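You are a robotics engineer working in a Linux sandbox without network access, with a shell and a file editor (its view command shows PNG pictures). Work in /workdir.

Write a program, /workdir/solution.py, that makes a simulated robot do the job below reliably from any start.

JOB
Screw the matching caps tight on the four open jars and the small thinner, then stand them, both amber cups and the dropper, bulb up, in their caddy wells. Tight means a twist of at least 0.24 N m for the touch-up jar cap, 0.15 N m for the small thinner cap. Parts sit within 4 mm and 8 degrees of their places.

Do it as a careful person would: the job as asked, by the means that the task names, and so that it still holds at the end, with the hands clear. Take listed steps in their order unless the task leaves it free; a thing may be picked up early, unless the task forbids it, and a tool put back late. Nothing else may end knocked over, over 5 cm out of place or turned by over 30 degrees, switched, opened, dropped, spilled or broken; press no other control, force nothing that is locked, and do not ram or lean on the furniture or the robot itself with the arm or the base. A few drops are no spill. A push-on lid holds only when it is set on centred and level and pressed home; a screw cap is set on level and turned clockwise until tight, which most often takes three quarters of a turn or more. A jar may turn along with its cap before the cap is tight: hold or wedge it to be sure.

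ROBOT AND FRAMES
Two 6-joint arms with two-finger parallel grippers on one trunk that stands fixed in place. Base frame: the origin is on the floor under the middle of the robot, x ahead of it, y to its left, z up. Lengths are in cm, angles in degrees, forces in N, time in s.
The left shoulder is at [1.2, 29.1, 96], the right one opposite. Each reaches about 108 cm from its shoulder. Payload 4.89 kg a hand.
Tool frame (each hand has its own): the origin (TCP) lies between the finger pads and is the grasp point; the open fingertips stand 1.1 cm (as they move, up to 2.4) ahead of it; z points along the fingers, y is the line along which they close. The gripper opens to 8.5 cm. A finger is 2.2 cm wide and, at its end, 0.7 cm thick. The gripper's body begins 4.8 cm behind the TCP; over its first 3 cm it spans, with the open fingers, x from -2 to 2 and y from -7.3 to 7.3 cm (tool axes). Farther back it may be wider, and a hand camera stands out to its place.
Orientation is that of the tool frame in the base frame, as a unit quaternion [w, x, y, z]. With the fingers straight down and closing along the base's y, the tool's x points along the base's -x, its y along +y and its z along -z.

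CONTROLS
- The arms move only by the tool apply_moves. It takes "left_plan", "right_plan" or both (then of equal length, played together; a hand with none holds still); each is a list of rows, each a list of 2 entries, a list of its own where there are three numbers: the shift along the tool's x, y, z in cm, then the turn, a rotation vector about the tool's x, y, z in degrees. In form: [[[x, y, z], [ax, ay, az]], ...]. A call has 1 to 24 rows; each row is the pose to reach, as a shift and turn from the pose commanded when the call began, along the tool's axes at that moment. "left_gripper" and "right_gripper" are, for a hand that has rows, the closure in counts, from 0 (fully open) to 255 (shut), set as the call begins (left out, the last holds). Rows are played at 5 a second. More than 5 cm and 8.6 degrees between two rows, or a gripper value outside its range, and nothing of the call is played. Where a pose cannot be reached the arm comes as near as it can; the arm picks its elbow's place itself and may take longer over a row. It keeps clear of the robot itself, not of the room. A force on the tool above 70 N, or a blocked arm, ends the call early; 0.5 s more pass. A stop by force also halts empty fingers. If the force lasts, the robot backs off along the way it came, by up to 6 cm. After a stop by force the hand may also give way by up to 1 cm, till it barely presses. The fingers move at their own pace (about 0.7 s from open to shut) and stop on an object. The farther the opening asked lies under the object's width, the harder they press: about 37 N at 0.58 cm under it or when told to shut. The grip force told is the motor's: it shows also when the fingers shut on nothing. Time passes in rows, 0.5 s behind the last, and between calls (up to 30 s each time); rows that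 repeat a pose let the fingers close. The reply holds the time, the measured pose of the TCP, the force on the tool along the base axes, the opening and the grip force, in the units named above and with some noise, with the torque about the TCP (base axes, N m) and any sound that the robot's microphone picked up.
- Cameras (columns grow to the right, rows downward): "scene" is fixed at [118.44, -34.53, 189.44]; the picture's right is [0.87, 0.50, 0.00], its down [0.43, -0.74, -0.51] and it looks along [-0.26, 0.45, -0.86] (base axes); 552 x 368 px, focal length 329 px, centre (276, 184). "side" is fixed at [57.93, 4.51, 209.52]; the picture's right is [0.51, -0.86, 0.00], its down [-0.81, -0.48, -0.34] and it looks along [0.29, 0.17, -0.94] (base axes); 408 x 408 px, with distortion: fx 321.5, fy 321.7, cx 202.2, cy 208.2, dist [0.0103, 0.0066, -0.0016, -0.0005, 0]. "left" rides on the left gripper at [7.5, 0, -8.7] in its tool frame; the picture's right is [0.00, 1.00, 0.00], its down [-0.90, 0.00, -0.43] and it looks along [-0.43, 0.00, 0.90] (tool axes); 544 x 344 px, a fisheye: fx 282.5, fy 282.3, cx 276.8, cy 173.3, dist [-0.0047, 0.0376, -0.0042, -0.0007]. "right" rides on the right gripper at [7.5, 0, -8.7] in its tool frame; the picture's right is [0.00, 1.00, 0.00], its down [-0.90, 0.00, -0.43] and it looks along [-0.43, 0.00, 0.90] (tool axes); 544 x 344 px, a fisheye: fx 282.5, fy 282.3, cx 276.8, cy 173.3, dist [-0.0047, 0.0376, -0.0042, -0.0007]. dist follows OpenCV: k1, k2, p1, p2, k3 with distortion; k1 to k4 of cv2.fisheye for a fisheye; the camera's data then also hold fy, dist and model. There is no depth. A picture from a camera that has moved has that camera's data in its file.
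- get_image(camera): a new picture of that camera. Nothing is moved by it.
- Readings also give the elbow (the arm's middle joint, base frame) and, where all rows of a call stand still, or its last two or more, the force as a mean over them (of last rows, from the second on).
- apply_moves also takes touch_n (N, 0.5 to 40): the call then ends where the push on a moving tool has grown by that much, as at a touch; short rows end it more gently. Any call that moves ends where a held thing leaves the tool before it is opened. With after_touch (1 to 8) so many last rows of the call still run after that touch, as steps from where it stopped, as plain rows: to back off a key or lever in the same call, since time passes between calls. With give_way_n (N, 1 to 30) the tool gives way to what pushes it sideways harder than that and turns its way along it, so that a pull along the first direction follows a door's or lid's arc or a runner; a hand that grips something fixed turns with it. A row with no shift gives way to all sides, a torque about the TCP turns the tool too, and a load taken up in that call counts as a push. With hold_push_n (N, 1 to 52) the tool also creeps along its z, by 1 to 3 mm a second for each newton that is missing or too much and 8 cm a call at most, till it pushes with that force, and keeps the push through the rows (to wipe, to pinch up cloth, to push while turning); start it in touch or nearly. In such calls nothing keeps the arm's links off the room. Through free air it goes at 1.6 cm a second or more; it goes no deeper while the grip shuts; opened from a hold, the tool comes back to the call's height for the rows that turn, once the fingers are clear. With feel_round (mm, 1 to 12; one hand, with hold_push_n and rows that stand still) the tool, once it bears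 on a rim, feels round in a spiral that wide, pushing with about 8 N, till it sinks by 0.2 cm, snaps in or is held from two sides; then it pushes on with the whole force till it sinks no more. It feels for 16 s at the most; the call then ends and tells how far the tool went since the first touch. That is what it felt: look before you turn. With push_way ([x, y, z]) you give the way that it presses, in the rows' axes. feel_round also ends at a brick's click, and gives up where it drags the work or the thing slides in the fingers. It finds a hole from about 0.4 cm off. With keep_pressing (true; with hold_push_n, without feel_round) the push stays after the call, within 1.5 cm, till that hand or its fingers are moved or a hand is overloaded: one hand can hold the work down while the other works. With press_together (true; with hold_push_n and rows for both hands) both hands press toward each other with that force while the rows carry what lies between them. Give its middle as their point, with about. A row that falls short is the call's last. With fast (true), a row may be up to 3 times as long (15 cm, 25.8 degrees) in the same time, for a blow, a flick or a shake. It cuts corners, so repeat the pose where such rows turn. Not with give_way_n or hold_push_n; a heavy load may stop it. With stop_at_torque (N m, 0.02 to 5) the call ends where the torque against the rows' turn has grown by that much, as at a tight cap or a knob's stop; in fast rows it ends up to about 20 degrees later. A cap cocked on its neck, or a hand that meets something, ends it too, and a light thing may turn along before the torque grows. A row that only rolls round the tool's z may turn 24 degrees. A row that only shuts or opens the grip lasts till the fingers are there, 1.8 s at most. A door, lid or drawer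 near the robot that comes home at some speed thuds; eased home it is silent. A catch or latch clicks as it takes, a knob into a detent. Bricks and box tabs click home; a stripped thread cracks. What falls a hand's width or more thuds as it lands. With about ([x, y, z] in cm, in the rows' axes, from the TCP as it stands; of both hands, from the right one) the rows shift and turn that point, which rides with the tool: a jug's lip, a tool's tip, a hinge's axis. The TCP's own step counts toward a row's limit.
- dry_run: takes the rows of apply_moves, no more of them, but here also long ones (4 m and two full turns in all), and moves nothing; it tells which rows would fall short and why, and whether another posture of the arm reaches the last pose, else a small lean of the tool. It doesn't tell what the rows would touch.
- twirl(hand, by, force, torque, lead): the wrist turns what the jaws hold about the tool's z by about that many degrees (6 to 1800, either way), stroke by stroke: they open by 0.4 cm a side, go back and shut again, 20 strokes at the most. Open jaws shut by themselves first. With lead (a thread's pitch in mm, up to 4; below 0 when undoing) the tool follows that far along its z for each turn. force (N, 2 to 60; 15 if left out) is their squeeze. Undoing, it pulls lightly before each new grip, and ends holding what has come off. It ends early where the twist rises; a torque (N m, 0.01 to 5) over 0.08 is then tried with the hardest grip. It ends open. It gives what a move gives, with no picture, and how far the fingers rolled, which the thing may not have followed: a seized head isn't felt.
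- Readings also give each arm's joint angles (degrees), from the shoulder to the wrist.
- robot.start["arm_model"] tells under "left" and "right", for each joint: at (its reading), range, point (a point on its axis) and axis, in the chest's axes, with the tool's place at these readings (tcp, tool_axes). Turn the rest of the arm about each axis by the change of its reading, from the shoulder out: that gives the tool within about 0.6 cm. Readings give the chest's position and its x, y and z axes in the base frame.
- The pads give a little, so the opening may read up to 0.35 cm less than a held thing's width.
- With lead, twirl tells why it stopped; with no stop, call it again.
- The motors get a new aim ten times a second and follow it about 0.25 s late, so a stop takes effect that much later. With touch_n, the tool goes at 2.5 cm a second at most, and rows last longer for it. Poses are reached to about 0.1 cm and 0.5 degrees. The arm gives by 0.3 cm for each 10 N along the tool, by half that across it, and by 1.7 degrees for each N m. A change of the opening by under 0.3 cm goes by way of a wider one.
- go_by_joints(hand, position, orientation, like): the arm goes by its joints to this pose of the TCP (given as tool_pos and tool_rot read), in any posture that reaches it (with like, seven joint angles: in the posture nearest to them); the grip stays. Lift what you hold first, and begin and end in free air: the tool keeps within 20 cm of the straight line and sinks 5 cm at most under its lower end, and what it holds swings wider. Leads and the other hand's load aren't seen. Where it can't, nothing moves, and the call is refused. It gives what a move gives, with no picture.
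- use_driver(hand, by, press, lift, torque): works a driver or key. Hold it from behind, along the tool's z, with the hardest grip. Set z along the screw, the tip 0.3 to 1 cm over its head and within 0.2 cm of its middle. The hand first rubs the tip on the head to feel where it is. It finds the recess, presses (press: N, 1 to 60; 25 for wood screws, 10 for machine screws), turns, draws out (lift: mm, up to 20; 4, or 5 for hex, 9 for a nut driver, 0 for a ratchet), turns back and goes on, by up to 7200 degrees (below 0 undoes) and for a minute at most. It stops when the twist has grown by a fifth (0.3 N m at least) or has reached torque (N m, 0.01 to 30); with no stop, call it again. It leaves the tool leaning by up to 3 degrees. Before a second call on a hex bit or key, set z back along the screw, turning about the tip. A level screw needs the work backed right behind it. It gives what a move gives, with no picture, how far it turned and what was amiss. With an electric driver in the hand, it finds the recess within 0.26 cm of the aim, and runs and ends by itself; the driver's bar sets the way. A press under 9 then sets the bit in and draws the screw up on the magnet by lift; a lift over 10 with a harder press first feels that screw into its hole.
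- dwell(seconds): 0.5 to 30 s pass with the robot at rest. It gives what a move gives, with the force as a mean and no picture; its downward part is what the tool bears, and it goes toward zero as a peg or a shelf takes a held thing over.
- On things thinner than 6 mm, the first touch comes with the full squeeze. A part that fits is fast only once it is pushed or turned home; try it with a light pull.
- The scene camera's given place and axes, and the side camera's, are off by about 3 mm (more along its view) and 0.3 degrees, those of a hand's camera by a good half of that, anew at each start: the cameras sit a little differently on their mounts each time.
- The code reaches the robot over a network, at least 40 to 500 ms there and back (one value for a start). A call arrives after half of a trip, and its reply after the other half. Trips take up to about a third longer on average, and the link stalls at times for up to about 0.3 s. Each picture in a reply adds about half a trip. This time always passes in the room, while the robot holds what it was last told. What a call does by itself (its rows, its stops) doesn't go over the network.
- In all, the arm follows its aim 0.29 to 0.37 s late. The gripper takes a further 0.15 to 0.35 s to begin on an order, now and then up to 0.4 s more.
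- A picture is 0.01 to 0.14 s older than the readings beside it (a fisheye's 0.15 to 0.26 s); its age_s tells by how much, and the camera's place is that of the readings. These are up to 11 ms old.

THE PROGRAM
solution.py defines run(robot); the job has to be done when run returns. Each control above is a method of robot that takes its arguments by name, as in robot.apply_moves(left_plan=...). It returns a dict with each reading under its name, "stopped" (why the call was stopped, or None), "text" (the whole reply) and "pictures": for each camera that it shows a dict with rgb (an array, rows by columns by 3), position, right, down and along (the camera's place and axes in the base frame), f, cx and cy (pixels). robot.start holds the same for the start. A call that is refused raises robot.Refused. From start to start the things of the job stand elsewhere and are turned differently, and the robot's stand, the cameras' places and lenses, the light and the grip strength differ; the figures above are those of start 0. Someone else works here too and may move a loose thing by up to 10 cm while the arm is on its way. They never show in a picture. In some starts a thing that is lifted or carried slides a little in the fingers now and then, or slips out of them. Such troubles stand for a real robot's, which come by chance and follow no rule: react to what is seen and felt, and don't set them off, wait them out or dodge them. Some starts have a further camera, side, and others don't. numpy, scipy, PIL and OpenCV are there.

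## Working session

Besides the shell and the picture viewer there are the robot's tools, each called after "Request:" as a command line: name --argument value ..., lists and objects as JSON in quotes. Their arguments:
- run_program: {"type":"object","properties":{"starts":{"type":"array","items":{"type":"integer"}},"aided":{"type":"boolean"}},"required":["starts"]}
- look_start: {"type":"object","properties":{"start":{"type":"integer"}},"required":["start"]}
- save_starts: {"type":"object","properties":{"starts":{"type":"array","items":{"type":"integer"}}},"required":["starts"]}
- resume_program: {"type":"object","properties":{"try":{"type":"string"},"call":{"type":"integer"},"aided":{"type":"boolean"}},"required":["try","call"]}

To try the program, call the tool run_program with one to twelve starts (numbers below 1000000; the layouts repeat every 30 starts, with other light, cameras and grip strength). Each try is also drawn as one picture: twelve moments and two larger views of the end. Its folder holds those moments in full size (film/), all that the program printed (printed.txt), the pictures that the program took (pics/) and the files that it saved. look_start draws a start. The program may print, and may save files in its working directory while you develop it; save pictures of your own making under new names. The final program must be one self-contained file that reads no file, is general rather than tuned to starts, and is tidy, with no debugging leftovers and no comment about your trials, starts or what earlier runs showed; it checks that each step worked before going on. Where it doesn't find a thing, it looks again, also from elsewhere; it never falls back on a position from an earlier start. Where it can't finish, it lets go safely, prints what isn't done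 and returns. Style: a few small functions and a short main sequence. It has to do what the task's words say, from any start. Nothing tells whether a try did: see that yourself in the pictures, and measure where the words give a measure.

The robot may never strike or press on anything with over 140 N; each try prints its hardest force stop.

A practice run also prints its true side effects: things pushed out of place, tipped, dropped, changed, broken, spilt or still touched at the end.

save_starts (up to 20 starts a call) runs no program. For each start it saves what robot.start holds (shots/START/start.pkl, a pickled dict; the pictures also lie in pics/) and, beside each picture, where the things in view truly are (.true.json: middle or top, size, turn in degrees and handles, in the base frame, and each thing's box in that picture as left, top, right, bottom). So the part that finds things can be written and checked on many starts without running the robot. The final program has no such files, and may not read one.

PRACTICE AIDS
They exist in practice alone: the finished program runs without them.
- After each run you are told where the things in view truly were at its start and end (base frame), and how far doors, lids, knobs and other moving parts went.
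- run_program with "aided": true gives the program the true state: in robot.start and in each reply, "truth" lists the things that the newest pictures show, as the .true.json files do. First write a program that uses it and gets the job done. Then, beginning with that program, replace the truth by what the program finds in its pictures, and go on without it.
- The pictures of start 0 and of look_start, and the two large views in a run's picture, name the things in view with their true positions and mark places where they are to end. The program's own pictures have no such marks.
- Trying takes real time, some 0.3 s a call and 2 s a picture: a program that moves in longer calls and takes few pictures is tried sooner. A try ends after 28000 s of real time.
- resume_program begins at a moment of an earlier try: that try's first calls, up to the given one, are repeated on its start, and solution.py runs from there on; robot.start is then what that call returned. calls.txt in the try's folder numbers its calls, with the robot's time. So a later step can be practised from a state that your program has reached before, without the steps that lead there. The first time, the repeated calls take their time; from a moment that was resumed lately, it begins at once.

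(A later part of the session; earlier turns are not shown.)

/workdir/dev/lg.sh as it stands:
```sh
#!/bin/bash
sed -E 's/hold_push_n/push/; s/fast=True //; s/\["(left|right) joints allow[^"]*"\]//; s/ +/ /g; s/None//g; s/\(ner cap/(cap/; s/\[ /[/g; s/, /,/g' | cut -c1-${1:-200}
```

```bash
cd /workdir && cat dev/p3.py | cut -c1-220 | head -70; grep -h -i 'cup' runs/008_*/printed.txt runs/008_*/log.txt 2>/dev/null | dev/lg.sh 200 | head -30
```

```text
import sys
F=dict(step=8,ang=16,fast=True,hold=2)
def P(x,y,z,A=0,T=0): return np.array([x,y,z,A,T],float)
def pick(b,h,x,y,z,A,w=5,shut=0,T=0,up=92):
    b.go(h,P(x,y,up,A,T),w=w,**F); b.go(h,P(x,y,z+2.5,A,T)); b.settle(h,P(x,y,z+2.5,A,T)); b.go(h,b.cmd[h]-[0,0,2.5,0,0]); b.grip(h,shut)
    b.go(h,P(x,y,up,A,T))
def touch(b,h,d,n=2,step=.2):
    r=b.go(h,b.cmd[h]-[0,0,d,0,0],step=step,touch_n=n); b.go(h,b.cmd[h],hold=2); return r
def roll(b,h,deg,ang=20,**k): return b.go(h,b.cmd[h]-[0,0,0,deg,0],ang=ang,**k)
def amax(h,p): return joints(h,np.r_[p[:3],0,0])[0][5]*SIDE[h]   # A at which q7 = 0
def screw(b,h,x,y,z,push):
    a0=amax(h,P(x,y,z))
    b.go(h,P(x,y,z+6,a0+165),**F); b.go(h,P(x,y,z+1,a0+165)); b.settle(h,P(x,y,z+1,a0+165)); touch(b,h,2.5)
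    for i in range(3): roll(b,h,110,hold_push_n=push)
    for k in range(1):
        b.grip(h,4.4); b.cmd[h][2]=b.meas(h)[2]; roll(b,h,-330); b.grip(h,0)
        for i in range(5): roll(b,h,60,hold_push_n=push,stop_at_torque=.3)
    b.sync(h)
def tighten(b,h,o,at,drop,A,T,A0):
    b.go(h,np.r_[b.cmd[h][:2],at[2],b.cmd[h][3:]]); b.go(h,P(*at,A0),**F); b.settle(h,P(*at,A0))
    g=P(at[0],at[1],at[2]-drop,A,T); R=frame(g); g[:3]-=R[:,2]*1.0
    pre=g-np.r_[R[:,2]*8,0,0]; print('ok',ok(o,pre),ok(o,g),joints(o,g))
    b.go(o,pre,w=6.5); b.shot(o); b.go(o,g,step=2); b.settle(o,g); b.shot(o); b.shot('side'); b.shot(h)
    b.grip(o,0); b.rep(h); b.go(o,b.cmd[o],hold=3); b.rep(h)
    for i in range(14):
        r=roll(b,h,4,ang=2,hold=3); b.rep(o)
        if abs(r[h+'_moment'][2])>.42: break
    roll(b,h,-4,ang=2,hold=3); b.rep(o)
    b.grip(o,6.5); b.rep(h); b.go(o,pre); b.go(o,P(55,-35,102))
def run(robot):
    sys.stdout=open('log.txt','w',buffering=1)
    try: main(robot)
    finally: sys.stdout=sys.__stdout__
def main(robot):
    b=B(robot); key=round(robot.start['left_tool_pos'][0]); h='left'; o='right'
    well=lambda x,y:(63.8+x,3+y)
    if key==52:
        b.watch=[[71.8,17.5],[66,8],well(-2.43,-7.23),[63.8,3]]
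        pick(b,h,73.5,1,76.7,90); screw(b,h,71.8+.2,17.5,80.6,15)
        tighten(b,h,o,[66,8,98],4.5,50,80,40)
        x,y=well(-2.43,-7.23)
        b.go(h,P(x,y,88,-80),**F); b.shot(h)
        for d in (.3,.2,.1,0):
            b.go(h,P(x+d,y,83.3,-80)); b.settle(h,P(x+d,y,83.3,-80)); touch(b,h,4)
        b.grip(h,4.4); b.go(h,P(x,y,92,-80)); b.shot(h)
    if key==60:
        b.watch=[[58.3,37.2],[66,8],well(2.79,7.01),[63.8,3]]
        pick(b,h,75.6,-4.8,76.7,60,up=97); b.go(h,P(58.3,37.2,97,60),**F); screw(b,h,58.3,37.2,85.4,12)
        tighten(b,h,o,[66,8,101],7,50,80,40)
        x,y=well(2.79,7.01)
        b.go(h,P(x,y,94,-80),**F); b.shot(h)
        b.go(h,P(x+.3,y,88,-80)); b.settle(h,P(x+.3,y,88,-80)); touch(b,h,4)
        b.go(h,b.cmd[h],hold=2,hold_push_n=8,feel_round=5); b.go(h,b.cmd[h],hold=2); 
        b.grip(h,4.4); b.go(h,P(x,y,97,-80)); b.shot(h)
    if key==61:
        h='right'; b.go('left',P(55,40,102),**F); b.watch=[[57.4,-11.9],[65.8,-18.8],well(2.79,-4.22),well(2.79,1.19),[63.8,3],[53.5,3.2],well(2.79,-8.43)]
        for (cx,cy),wl,d,sh in (((57.4,-11.9),(2.79,-4.22),0,4.0),((65.8,-18.8),(2.79,1.19),.3,0)):
            pick(b,h,cx,cy,78.7,0,w=6,shut=sh,up=88); b.shot(h); x,y=well(*wl)
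            b.go(h,P(x+d,y,88,60),**F); b.go(h,P(x+d,y,82,60)); b.settle(h,P(x+d,y,82,60)); touch(b,h,4); b.grip(h,5.5); b.go(h,P(x,y,90,60)); b.shot(h)
        g=P(53.55,-0.7,74.6,-90,-45); R=frame(g); g[:3]-=R@[-.68,0,2.02]; g[2]=74+2.5+.1
        pre=g+[0,0,8,0,0]; b.go(h,pre,w=3); b.shot(h); b.go(h,g+[0,0,1,0,0]); b.settle(h,g+[0,0,1,0,0]); b.go(h,b.cmd[h]-[0,0,1,0,0],step=.2,touch_n=2); b.grip(h,0); b.shot(h)
        tip=R.T@(np.array([53.45,8.5,74.3])-b.meas(h)[:3]); print('tip',tip)
        b.go(h,g+[0,0,16,0,0]); b.shot(h)
        x,y=well(2.79,-8.43); e=P(x,y,76.4,10,43); e[:3]-=frame(e)@tip
        b.go(h,P(55,-5,95,-40,0),e+[0,0,6,0,0]); b.shot(h); b.go(h,e+[0,0,.8,0,0]); b.settle(h,e+[0,0,.8,0,0]); b.shot(h); b.shot('side')
        touch(b,h,4,n=1.5,step=.15); b.shot(h); b.grip(h,3); b.go(h,b.cmd[h]-np.r_[frame(e)[:,2]*8,0,0]); b.shot(h)
    if key==68:
        b.watch=[[71.8,17.5]]
        pick(b,h,73.5,1,76.7,90); A=140
        b.go(h,P(71.8,17.5,88,A),**F)
 [('t caddy',[63.8,3.0,75.2],-90.0,0),('ing cup',[57.4,-11.9,75.9],173.0,0),('ing cup',[65.8,-18.8,75.9],-8.0,0),('dropper',[53.5,3.2,74.5],-5.0,88)]
 [('t caddy',[63.8,3.0,75.2],-90.0,0),('ing cup',[57.4,-11.9,75.9],173.0,0),('ing cup',[65.8,-18.8,75.9],-8.0,0),('dropper',[53.5,3.2,74.5],-5.0,88)]
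 [('t caddy',[63.8,3.0,75.2],-90.0,0),('ing cup',[57.4,-11.9,75.9],173.0,0),('ing cup',[65.8,-18.8,75.9],-8.0,0),('dropper',[53.5,3.2,74.5],-5.0,88)]
 [('t caddy',[63.8,3.0,75.2],-90.0,0),('ing cup',[57.4,-11.9,75.9],173.0,0),('ing cup',[65.8,-18.8,75.9],-8.0,0),('dropper',[53.5,3.2,74.5],-5.0,88)]
 [('t caddy',[63.8,3.0,75.2],-90.0,0),('ing cup',[57.4,-11.9,75.9],173.0,0),('ing cup',[65.8,-18.8,75.9],-8.0,0),('dropper',[53.5,3.2,74.5],-5.0,88)]
 [('t caddy',[63.8,3.0,75.2],-90.0,0),('ing cup',[57.4,-11.8,75.9],173.0,0),('ing cup',[65.8,-18.8,75.9],-8.0,0),('dropper',[53.5,3.2,74.5],-5.0,88)]
 [('t caddy',[63.8,3.0,75.2],-90.0,0),('ing cup',[57.4,-11.7,85.5],173.0,0),('ing cup',[65.8,-18.8,75.9],-8.0,0),('dropper',[53.5,3.2,74.5],-5.0,88)]
 [('t caddy',[63.8,3.0,75.2],-90.0,0),('ing cup',[66.4,-1.4,85.5],-127.0,0),('ing cup',[65.8,-18.8,75.9],-8.0,0),('dropper',[53.5,3.2,74.5],-5.0,88)]
 [('t caddy',[63.8,3.0,75.2],-90.0,0),('ing cup',[66.5,-1.4,79.7],-127.0,0),('ing cup',[65.8,-18.8,75.9],-8.0,0),('dropper',[53.5,3.2,74.5],-5.0,88)]
 [('t caddy',[63.8,3.0,75.2],-90.0,0),('ing cup',[66.8,-1.1,79.2],-127.0,0),('ing cup',[65.8,-18.8,75.9],-8.0,0),('dropper',[53.5,3.2,74.5],-5.0,88)]
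 [('t caddy',[63.8,3.0,75.2],-90.0,0),('ing cup',[66.6,-1.2,79.3],-127.0,0),('ing cup',[65.8,-18.8,75.9],-8.0,0),('dropper',[53.5,3.2,74.5],-5.0,88)]
 [('t caddy',[63.8,3.0,75.2],-90.0,0),('ing cup',[66.5,-1.1,76.5],-127.0,0),('ing cup',[65.8,-18.8,75.9],-8.0,0),('dropper',[53.5,3.2,74.5],-5.0,88)]
 [('t caddy',[63.8,3.0,75.2],-90.0,0),('ing cup',[66.5,-1.1,76.5],-127.0,0),('ing cup',[65.8,-18.8,75.9],-8.0,0),('dropper',[53.5,3.2,74.5],-5.0,88)]
 [('t caddy',[63.8,3.0,75.2],-90.0,0),('ing cup',[66.6,-1.1,76.5],-127.0,0),('ing cup',[65.8,-18.8,75.9],-8.0,0),('dropper',[53.5,3.2,74.5],-5.0,88)]
 [('t caddy',[63.8,3.0,75.2],-90.0,0),('ing cup',[66.6,-1.1,76.5],-127.0,0),('ing cup',[65.8,-18.8,75.9],-8.0,0),('dropper',[53.5,3.2,74.5],-5.0,88)]
 [('t caddy',[63.8,3.0,75.2],-90.0,0),('ing cup',[66.6,-1.1,76.5],-127.0,0),('ing cup',[65.8,-18.8,75.9],-8.0,0),('dropper',[53.5,3.2,74.5],-5.0,88)]
 [('t caddy',[63.8,3.0,75.2],-90.0,0),('ing cup',[66.6,-1.1,76.5],-127.0,0),('ing cup',[65.8,-18.8,75.9],-8.0,0),('dropper',[53.5,3.2,74.5],-5.0,88)]
 [('t caddy',[63.8,3.0,75.2],-90.0,0),('ing cup',[66.6,-1.1,76.5],-127.0,0),('ing cup',[65.8,-18.8,75.9],-8.0,0),('dropper',[53.5,3.2,74.5],-5.0,88)]
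 [('t caddy',[63.8,3.0,75.2],-90.0,0),('ing cup',[66.6,-1.1,76.5],-127.0,0),('ing cup',[65.8,-18.8,75.9],-8.0,0),('dropper',[53.5,3.2,74.5],-5.0,88)]
 [('t caddy',[63.8,3.0,75.2],-90.0,0),('ing cup',[66.6,-1.1,76.5],-127.0,0),('ing cup',[65.8,-18.8,75.9],-8.0,0),('dropper',[53.5,3.2,74.5],-5.0,88)]
 [('t caddy',[63.8,3.0,75.2],-90.0,0),('ing cup',[66.6,-1.1,76.5],-127.0,0),('ing cup',[65.8,-18.6,75.9],-8.0,0),('dropper',[53.5,3.2,74.5],-5.0,88)]
 [('t caddy',[63.8,3.0,75.2],-90.0,0),('ing cup',[66.6,-1.1,76.5],-127.0,0),('ing cup',[65.8,-18.9,85.1],-8.0,0),('dropper',[53.5,3.2,74.5],-5.0,88)]
 [('t caddy',[63.8,3.0,75.2],-90.0,0),('ing cup',[66.6,-1.1,76.5],-127.0,0),('ing cup',[67.0,4.1,85.0],58.0,1),('dropper',[53.5,3.2,74.5],-5.0,88)]
 [('t caddy',[63.8,3.0,75.2],-90.0,0),('ing cup',[66.6,-1.1,76.5],-127.0,0),('ing cup',[67.0,4.0,79.1],58.0,1),('dropper',[53.5,3.2,74.5],-5.0,88)]
 [('t caddy',[63.8,3.0,75.2],-90.0,0),('ing cup',[66.6,-1.1,76.5],-127.0,0),('ing cup',[66.8,4.2,79.0],58.0,1),('dropper',[53.5,3.2,74.5],-5.0,88)]
 [('t caddy',[63.8,3.0,75.2],-90.0,0),('ing cup',[66.6,-1.1,76.5],-127.0,0),('ing cup',[66.7,4.2,76.5],58.0,1),('dropper',[53.5,3.2,74.5],-5.0,88)]
 [('t caddy',[63.8,3.0,75.2],-90.0,0),('ing cup',[66.6,-1.1,76.5],-127.0,0),('ing cup',[66.7,4.2,76.5],58.0,1),('dropper',[53.5,3.2,74.5],-5.0,88)]
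 [('t caddy',[63.8,3.0,75.2],-90.0,0),('ing cup',[66.6,-1.1,76.5],-127.0,0),('ing cup',[66.7,4.2,76.5],58.0,0),('dropper',[53.5,3.2,74.5],-5.0,88)]
 [('t caddy',[63.8,3.0,75.2],-90.0,0),('ing cup',[66.6,-1.1,76.5],-127.0,0),('ing cup',[66.7,4.2,76.5],58.0,0),('dropper',[53.5,3.2,74.5],-5.0,88)]
 [('t caddy',[63.8,3.0,75.2],-90.0,0),('ing cup',[66.6,-1.1,76.5],-127.0,0),('ing cup',[66.7,4.2,76.5],58.0,0),('dropper',[53.5,3.2,74.5],-5.0,88)]
```

```bash
cd /workdir && for d in runs/008_*; do f=$d/log.txt; [ -f $f ] || f=$d/printed.txt; if grep -q "ing cup" $f; then echo $d; grep -v '^ \[' $f | dev/lg.sh 170 | head -26; fi; done; grep -h "^CADDY" runs/009_*/log.txt | cut -c1-50
```

```text
runs/008_start88
go e[-0.2 -0.01 -0.69 0. -0. ] t1.7 rt2 left p[54.8 39.99 101.31 0. -0. ] F[0.4,0.1,0.3] M[0.01,0.01,0.01] w8.52 g0.0 
go e[-0.11 -0.28 -0.2 0. -0. ] t3.7 rt5 right p[57.29 -12.18 87.8 0. -0. ] F[-0.4,-0.4,0.6] M[0.0,-0.01,0.0] w6.04 g0.0 
 [('t caddy',[63.8,3.0,75.2],-90.0,0),('ing cup',[57.4,-11.9,75.9],173.0,0),('ing cup',[65.8,-18.8,75.9],-8.0,0),('dropper',[53.5,3.2,74.5],-5.0,88)]
go e[-0.06 -0.04 0.16 0. -0.11] t4.9 rt6 right p[57.34 -11.94 81.36 0. -0.11] F[-0.9,-0.4,0.6] M[-0.02,0.0,-0.02] w6.04 g0.0 
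 [('t caddy',[63.8,3.0,75.2],-90.0,0),('ing cup',[57.4,-11.9,75.9],173.0,0),('ing cup',[65.8,-18.8,75.9],-8.0,0),('dropper',[53.5,3.2,74.5],-5.0,88)]
go e[0.01 -0.05 0.12 0. -0. ] t6.0 rt7 right p[57.47 -11.91 81.16 0. -0. ] F[0.7,-0.4,0.2] M[0.01,0.01,0.0] w6.0 g0.1 
 [('t caddy',[63.8,3.0,75.2],-90.0,0),('ing cup',[57.4,-11.9,75.9],173.0,0),('ing cup',[65.8,-18.8,75.9],-8.0,0),('dropper',[53.5,3.2,74.5],-5.0,88)]
go e[-0.07 0. -0.01 0. -0. ] t7.0 rt10 right p[57.32 -11.85 81.07 0. -0. ] F[0.6,-0.3,0.5] M[0.02,0.03,0.02] w6.02 g0.0 
 [('t caddy',[63.8,3.0,75.2],-90.0,0),('ing cup',[57.4,-11.9,75.9],173.0,0),('ing cup',[65.8,-18.8,75.9],-8.0,0),('dropper',[53.5,3.2,74.5],-5.0,88)]
go e[-0.06 0.02 0.07 0. -0. ] t8.0 rt12 right p[57.33 -11.83 78.65 0. -0. ] F[0.0,-0.9,-0.2] M[-0.04,0.0,0.01] w6.02 g0.0 
 [('t caddy',[63.8,3.0,75.2],-90.0,0),('ing cup',[57.4,-11.9,75.9],173.0,0),('ing cup',[65.8,-18.8,75.9],-8.0,0),('dropper',[53.5,3.2,74.5],-5.0,88)]
go e[-0.05 0.02 -0. 0. -0. ] t10.1 rt14 right p[57.34 -11.83 78.58 0. -0. ] F[0.3,0.2,-0.2] M[0.02,0.0,0.0] w4.2 g9.2 
 [('t caddy',[63.8,3.0,75.2],-90.0,0),('ing cup',[57.4,-11.8,75.9],173.0,0),('ing cup',[65.8,-18.8,75.9],-8.0,0),('dropper',[53.5,3.2,74.5],-5.0,88)]
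go e[-0.05 0.2 0.17 0. 0.11] t11.4 rt15 right p[57.35 -11.7 88.17 0. 0.11] F[-0.4,0.1,0.5] M[-0.01,0.0,-0.01] w4.2 g9.5 
 [('t caddy',[63.8,3.0,75.2],-90.0,0),('ing cup',[57.4,-11.7,85.5],173.0,0),('ing cup',[65.8,-18.8,75.9],-8.0,0),('dropper',[53.5,3.2,74.5],-5.0,88)]
go e[-0.2 -0.16 0.09 0. 0.1 ] t13.8 rt20 right p[66.39 -1.38 88.09 60. 0.1 ] F[0.6,-0.4,0.9] M[0.0,0.01,0.02] w4.2 g9.2 
 [('t caddy',[63.8,3.0,75.2],-90.0,0),('ing cup',[66.4,-1.4,85.5],-127.0,0),('ing cup',[65.8,-18.8,75.9],-8.0,0),('dropper',[53.5,3.2,74.5],-5.0,88)]
go e[-0.14 -0.17 0.31 -0.1 0.1 ] t15.0 rt21 right p[66.45 -1.39 82.31 59.9 0.1 ] F[0.1,0.5,0.6] M[0.0,-0.01,0.01] w4.2 g9.4 
 [('t caddy',[63.8,3.0,75.2],-90.0,0),('ing cup',[66.5,-1.4,79.7],-127.0,0),('ing cup',[65.8,-18.8,75.9],-8.0,0),('dropper',[53.5,3.2,74.5],-5.0,88)]
go e[0.04 -0.09 0.16 -0.1 0.1 ] t16.0 rt22 right p[66.77 -1.14 81.85 59.9 0.1 ] F[0.6,0.3,0.5] M[-0.01,0.01,-0.01] w4.2 g9.4 
 [('t caddy',[63.8,3.0,75.2],-90.0,0),('ing cup',[66.8,-1.1,79.2],-127.0,0),('ing cup',[65.8,-18.8,75.9],-8.0,0),('dropper',[53.5,3.2,74.5],-5.0,88)]
go e[-0.02 -0.08 0.11 -0.1 0.1 ] t17.0 rt23 right p[66.53 -1.21 81.95 59.9 0.1 ] F[0.1,-0.4,0.1] M[0.02,0.01,0.04] w4.2 g8.6 
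 [('t caddy',[63.8,3.0,75.2],-90.0,0),('ing cup',[66.6,-1.2,79.3],-127.0,0),('ing cup',[65.8,-18.8,75.9],-8.0,0),('dropper',[53.5,3.2,74.5],-5.0,88)]
go e[-0.02 0.02 1.32 -0.1 0.1 ] t20.9 rt28 right p[66.53 -1.11 79.16 59.9 0.1 ] F[0.2,0.2,1.1] M[-0.03,-0.02,-0.03] w4.2 g9.2 stopped in row 16 (right hand): the force on
 [('t caddy',[63.8,3.0,75.2],-90.0,0),('ing cup',[66.5,-1.1,76.5],-127.0,0),('ing cup',[65.8,-18.8,75.9],-8.0,0),('dropper',[53.5,3.2,74.5],-5.0,88)]
go e[-0.01 0. 0. 0. 0. ] t22.4 rt30 right p[66.52 -1.11 79.16 59.9 0.1 ] F[0.4,0.8,0.1] M[0.01,0.0,0.0] w4.2 g9.2 
CADDY [ 0.03  0.01  0.04 -0.18] 83 {'left': array(
CADDY [ 0.04 -0.18  0.16 -0.47] 86 {'left': array(
CADDY [ 0.09  0.    0.13 -0.04] 83 {'left': array(
CADDY [ 0.03 -0.03  0.21  0.38] 85 {'left': array(
CADDY [ 0.01  0.04  0.03 -0.07] 80 {'left': array(
CADDY [-0.07  0.04  0.18  0.23] 81 {'left': array(
CADDY [-0.01 -0.01  0.06 -0.04] 87 {'left': array(
CADDY [-0.04  0.03  0.01  0.04] 84 {'left': array(
CADDY [ 0.   -0.   -0.02  0.21] 88 {'left': array(
CADDY [ 0.06  0.07  0.18 -0.22] 75 {'left': array(
CADDY [ 0.02 -0.07  0.    0.05] 86 {'left': array(
CADDY [0.   0.08 0.12 0.46] 86 {'left': array([ 0.
```

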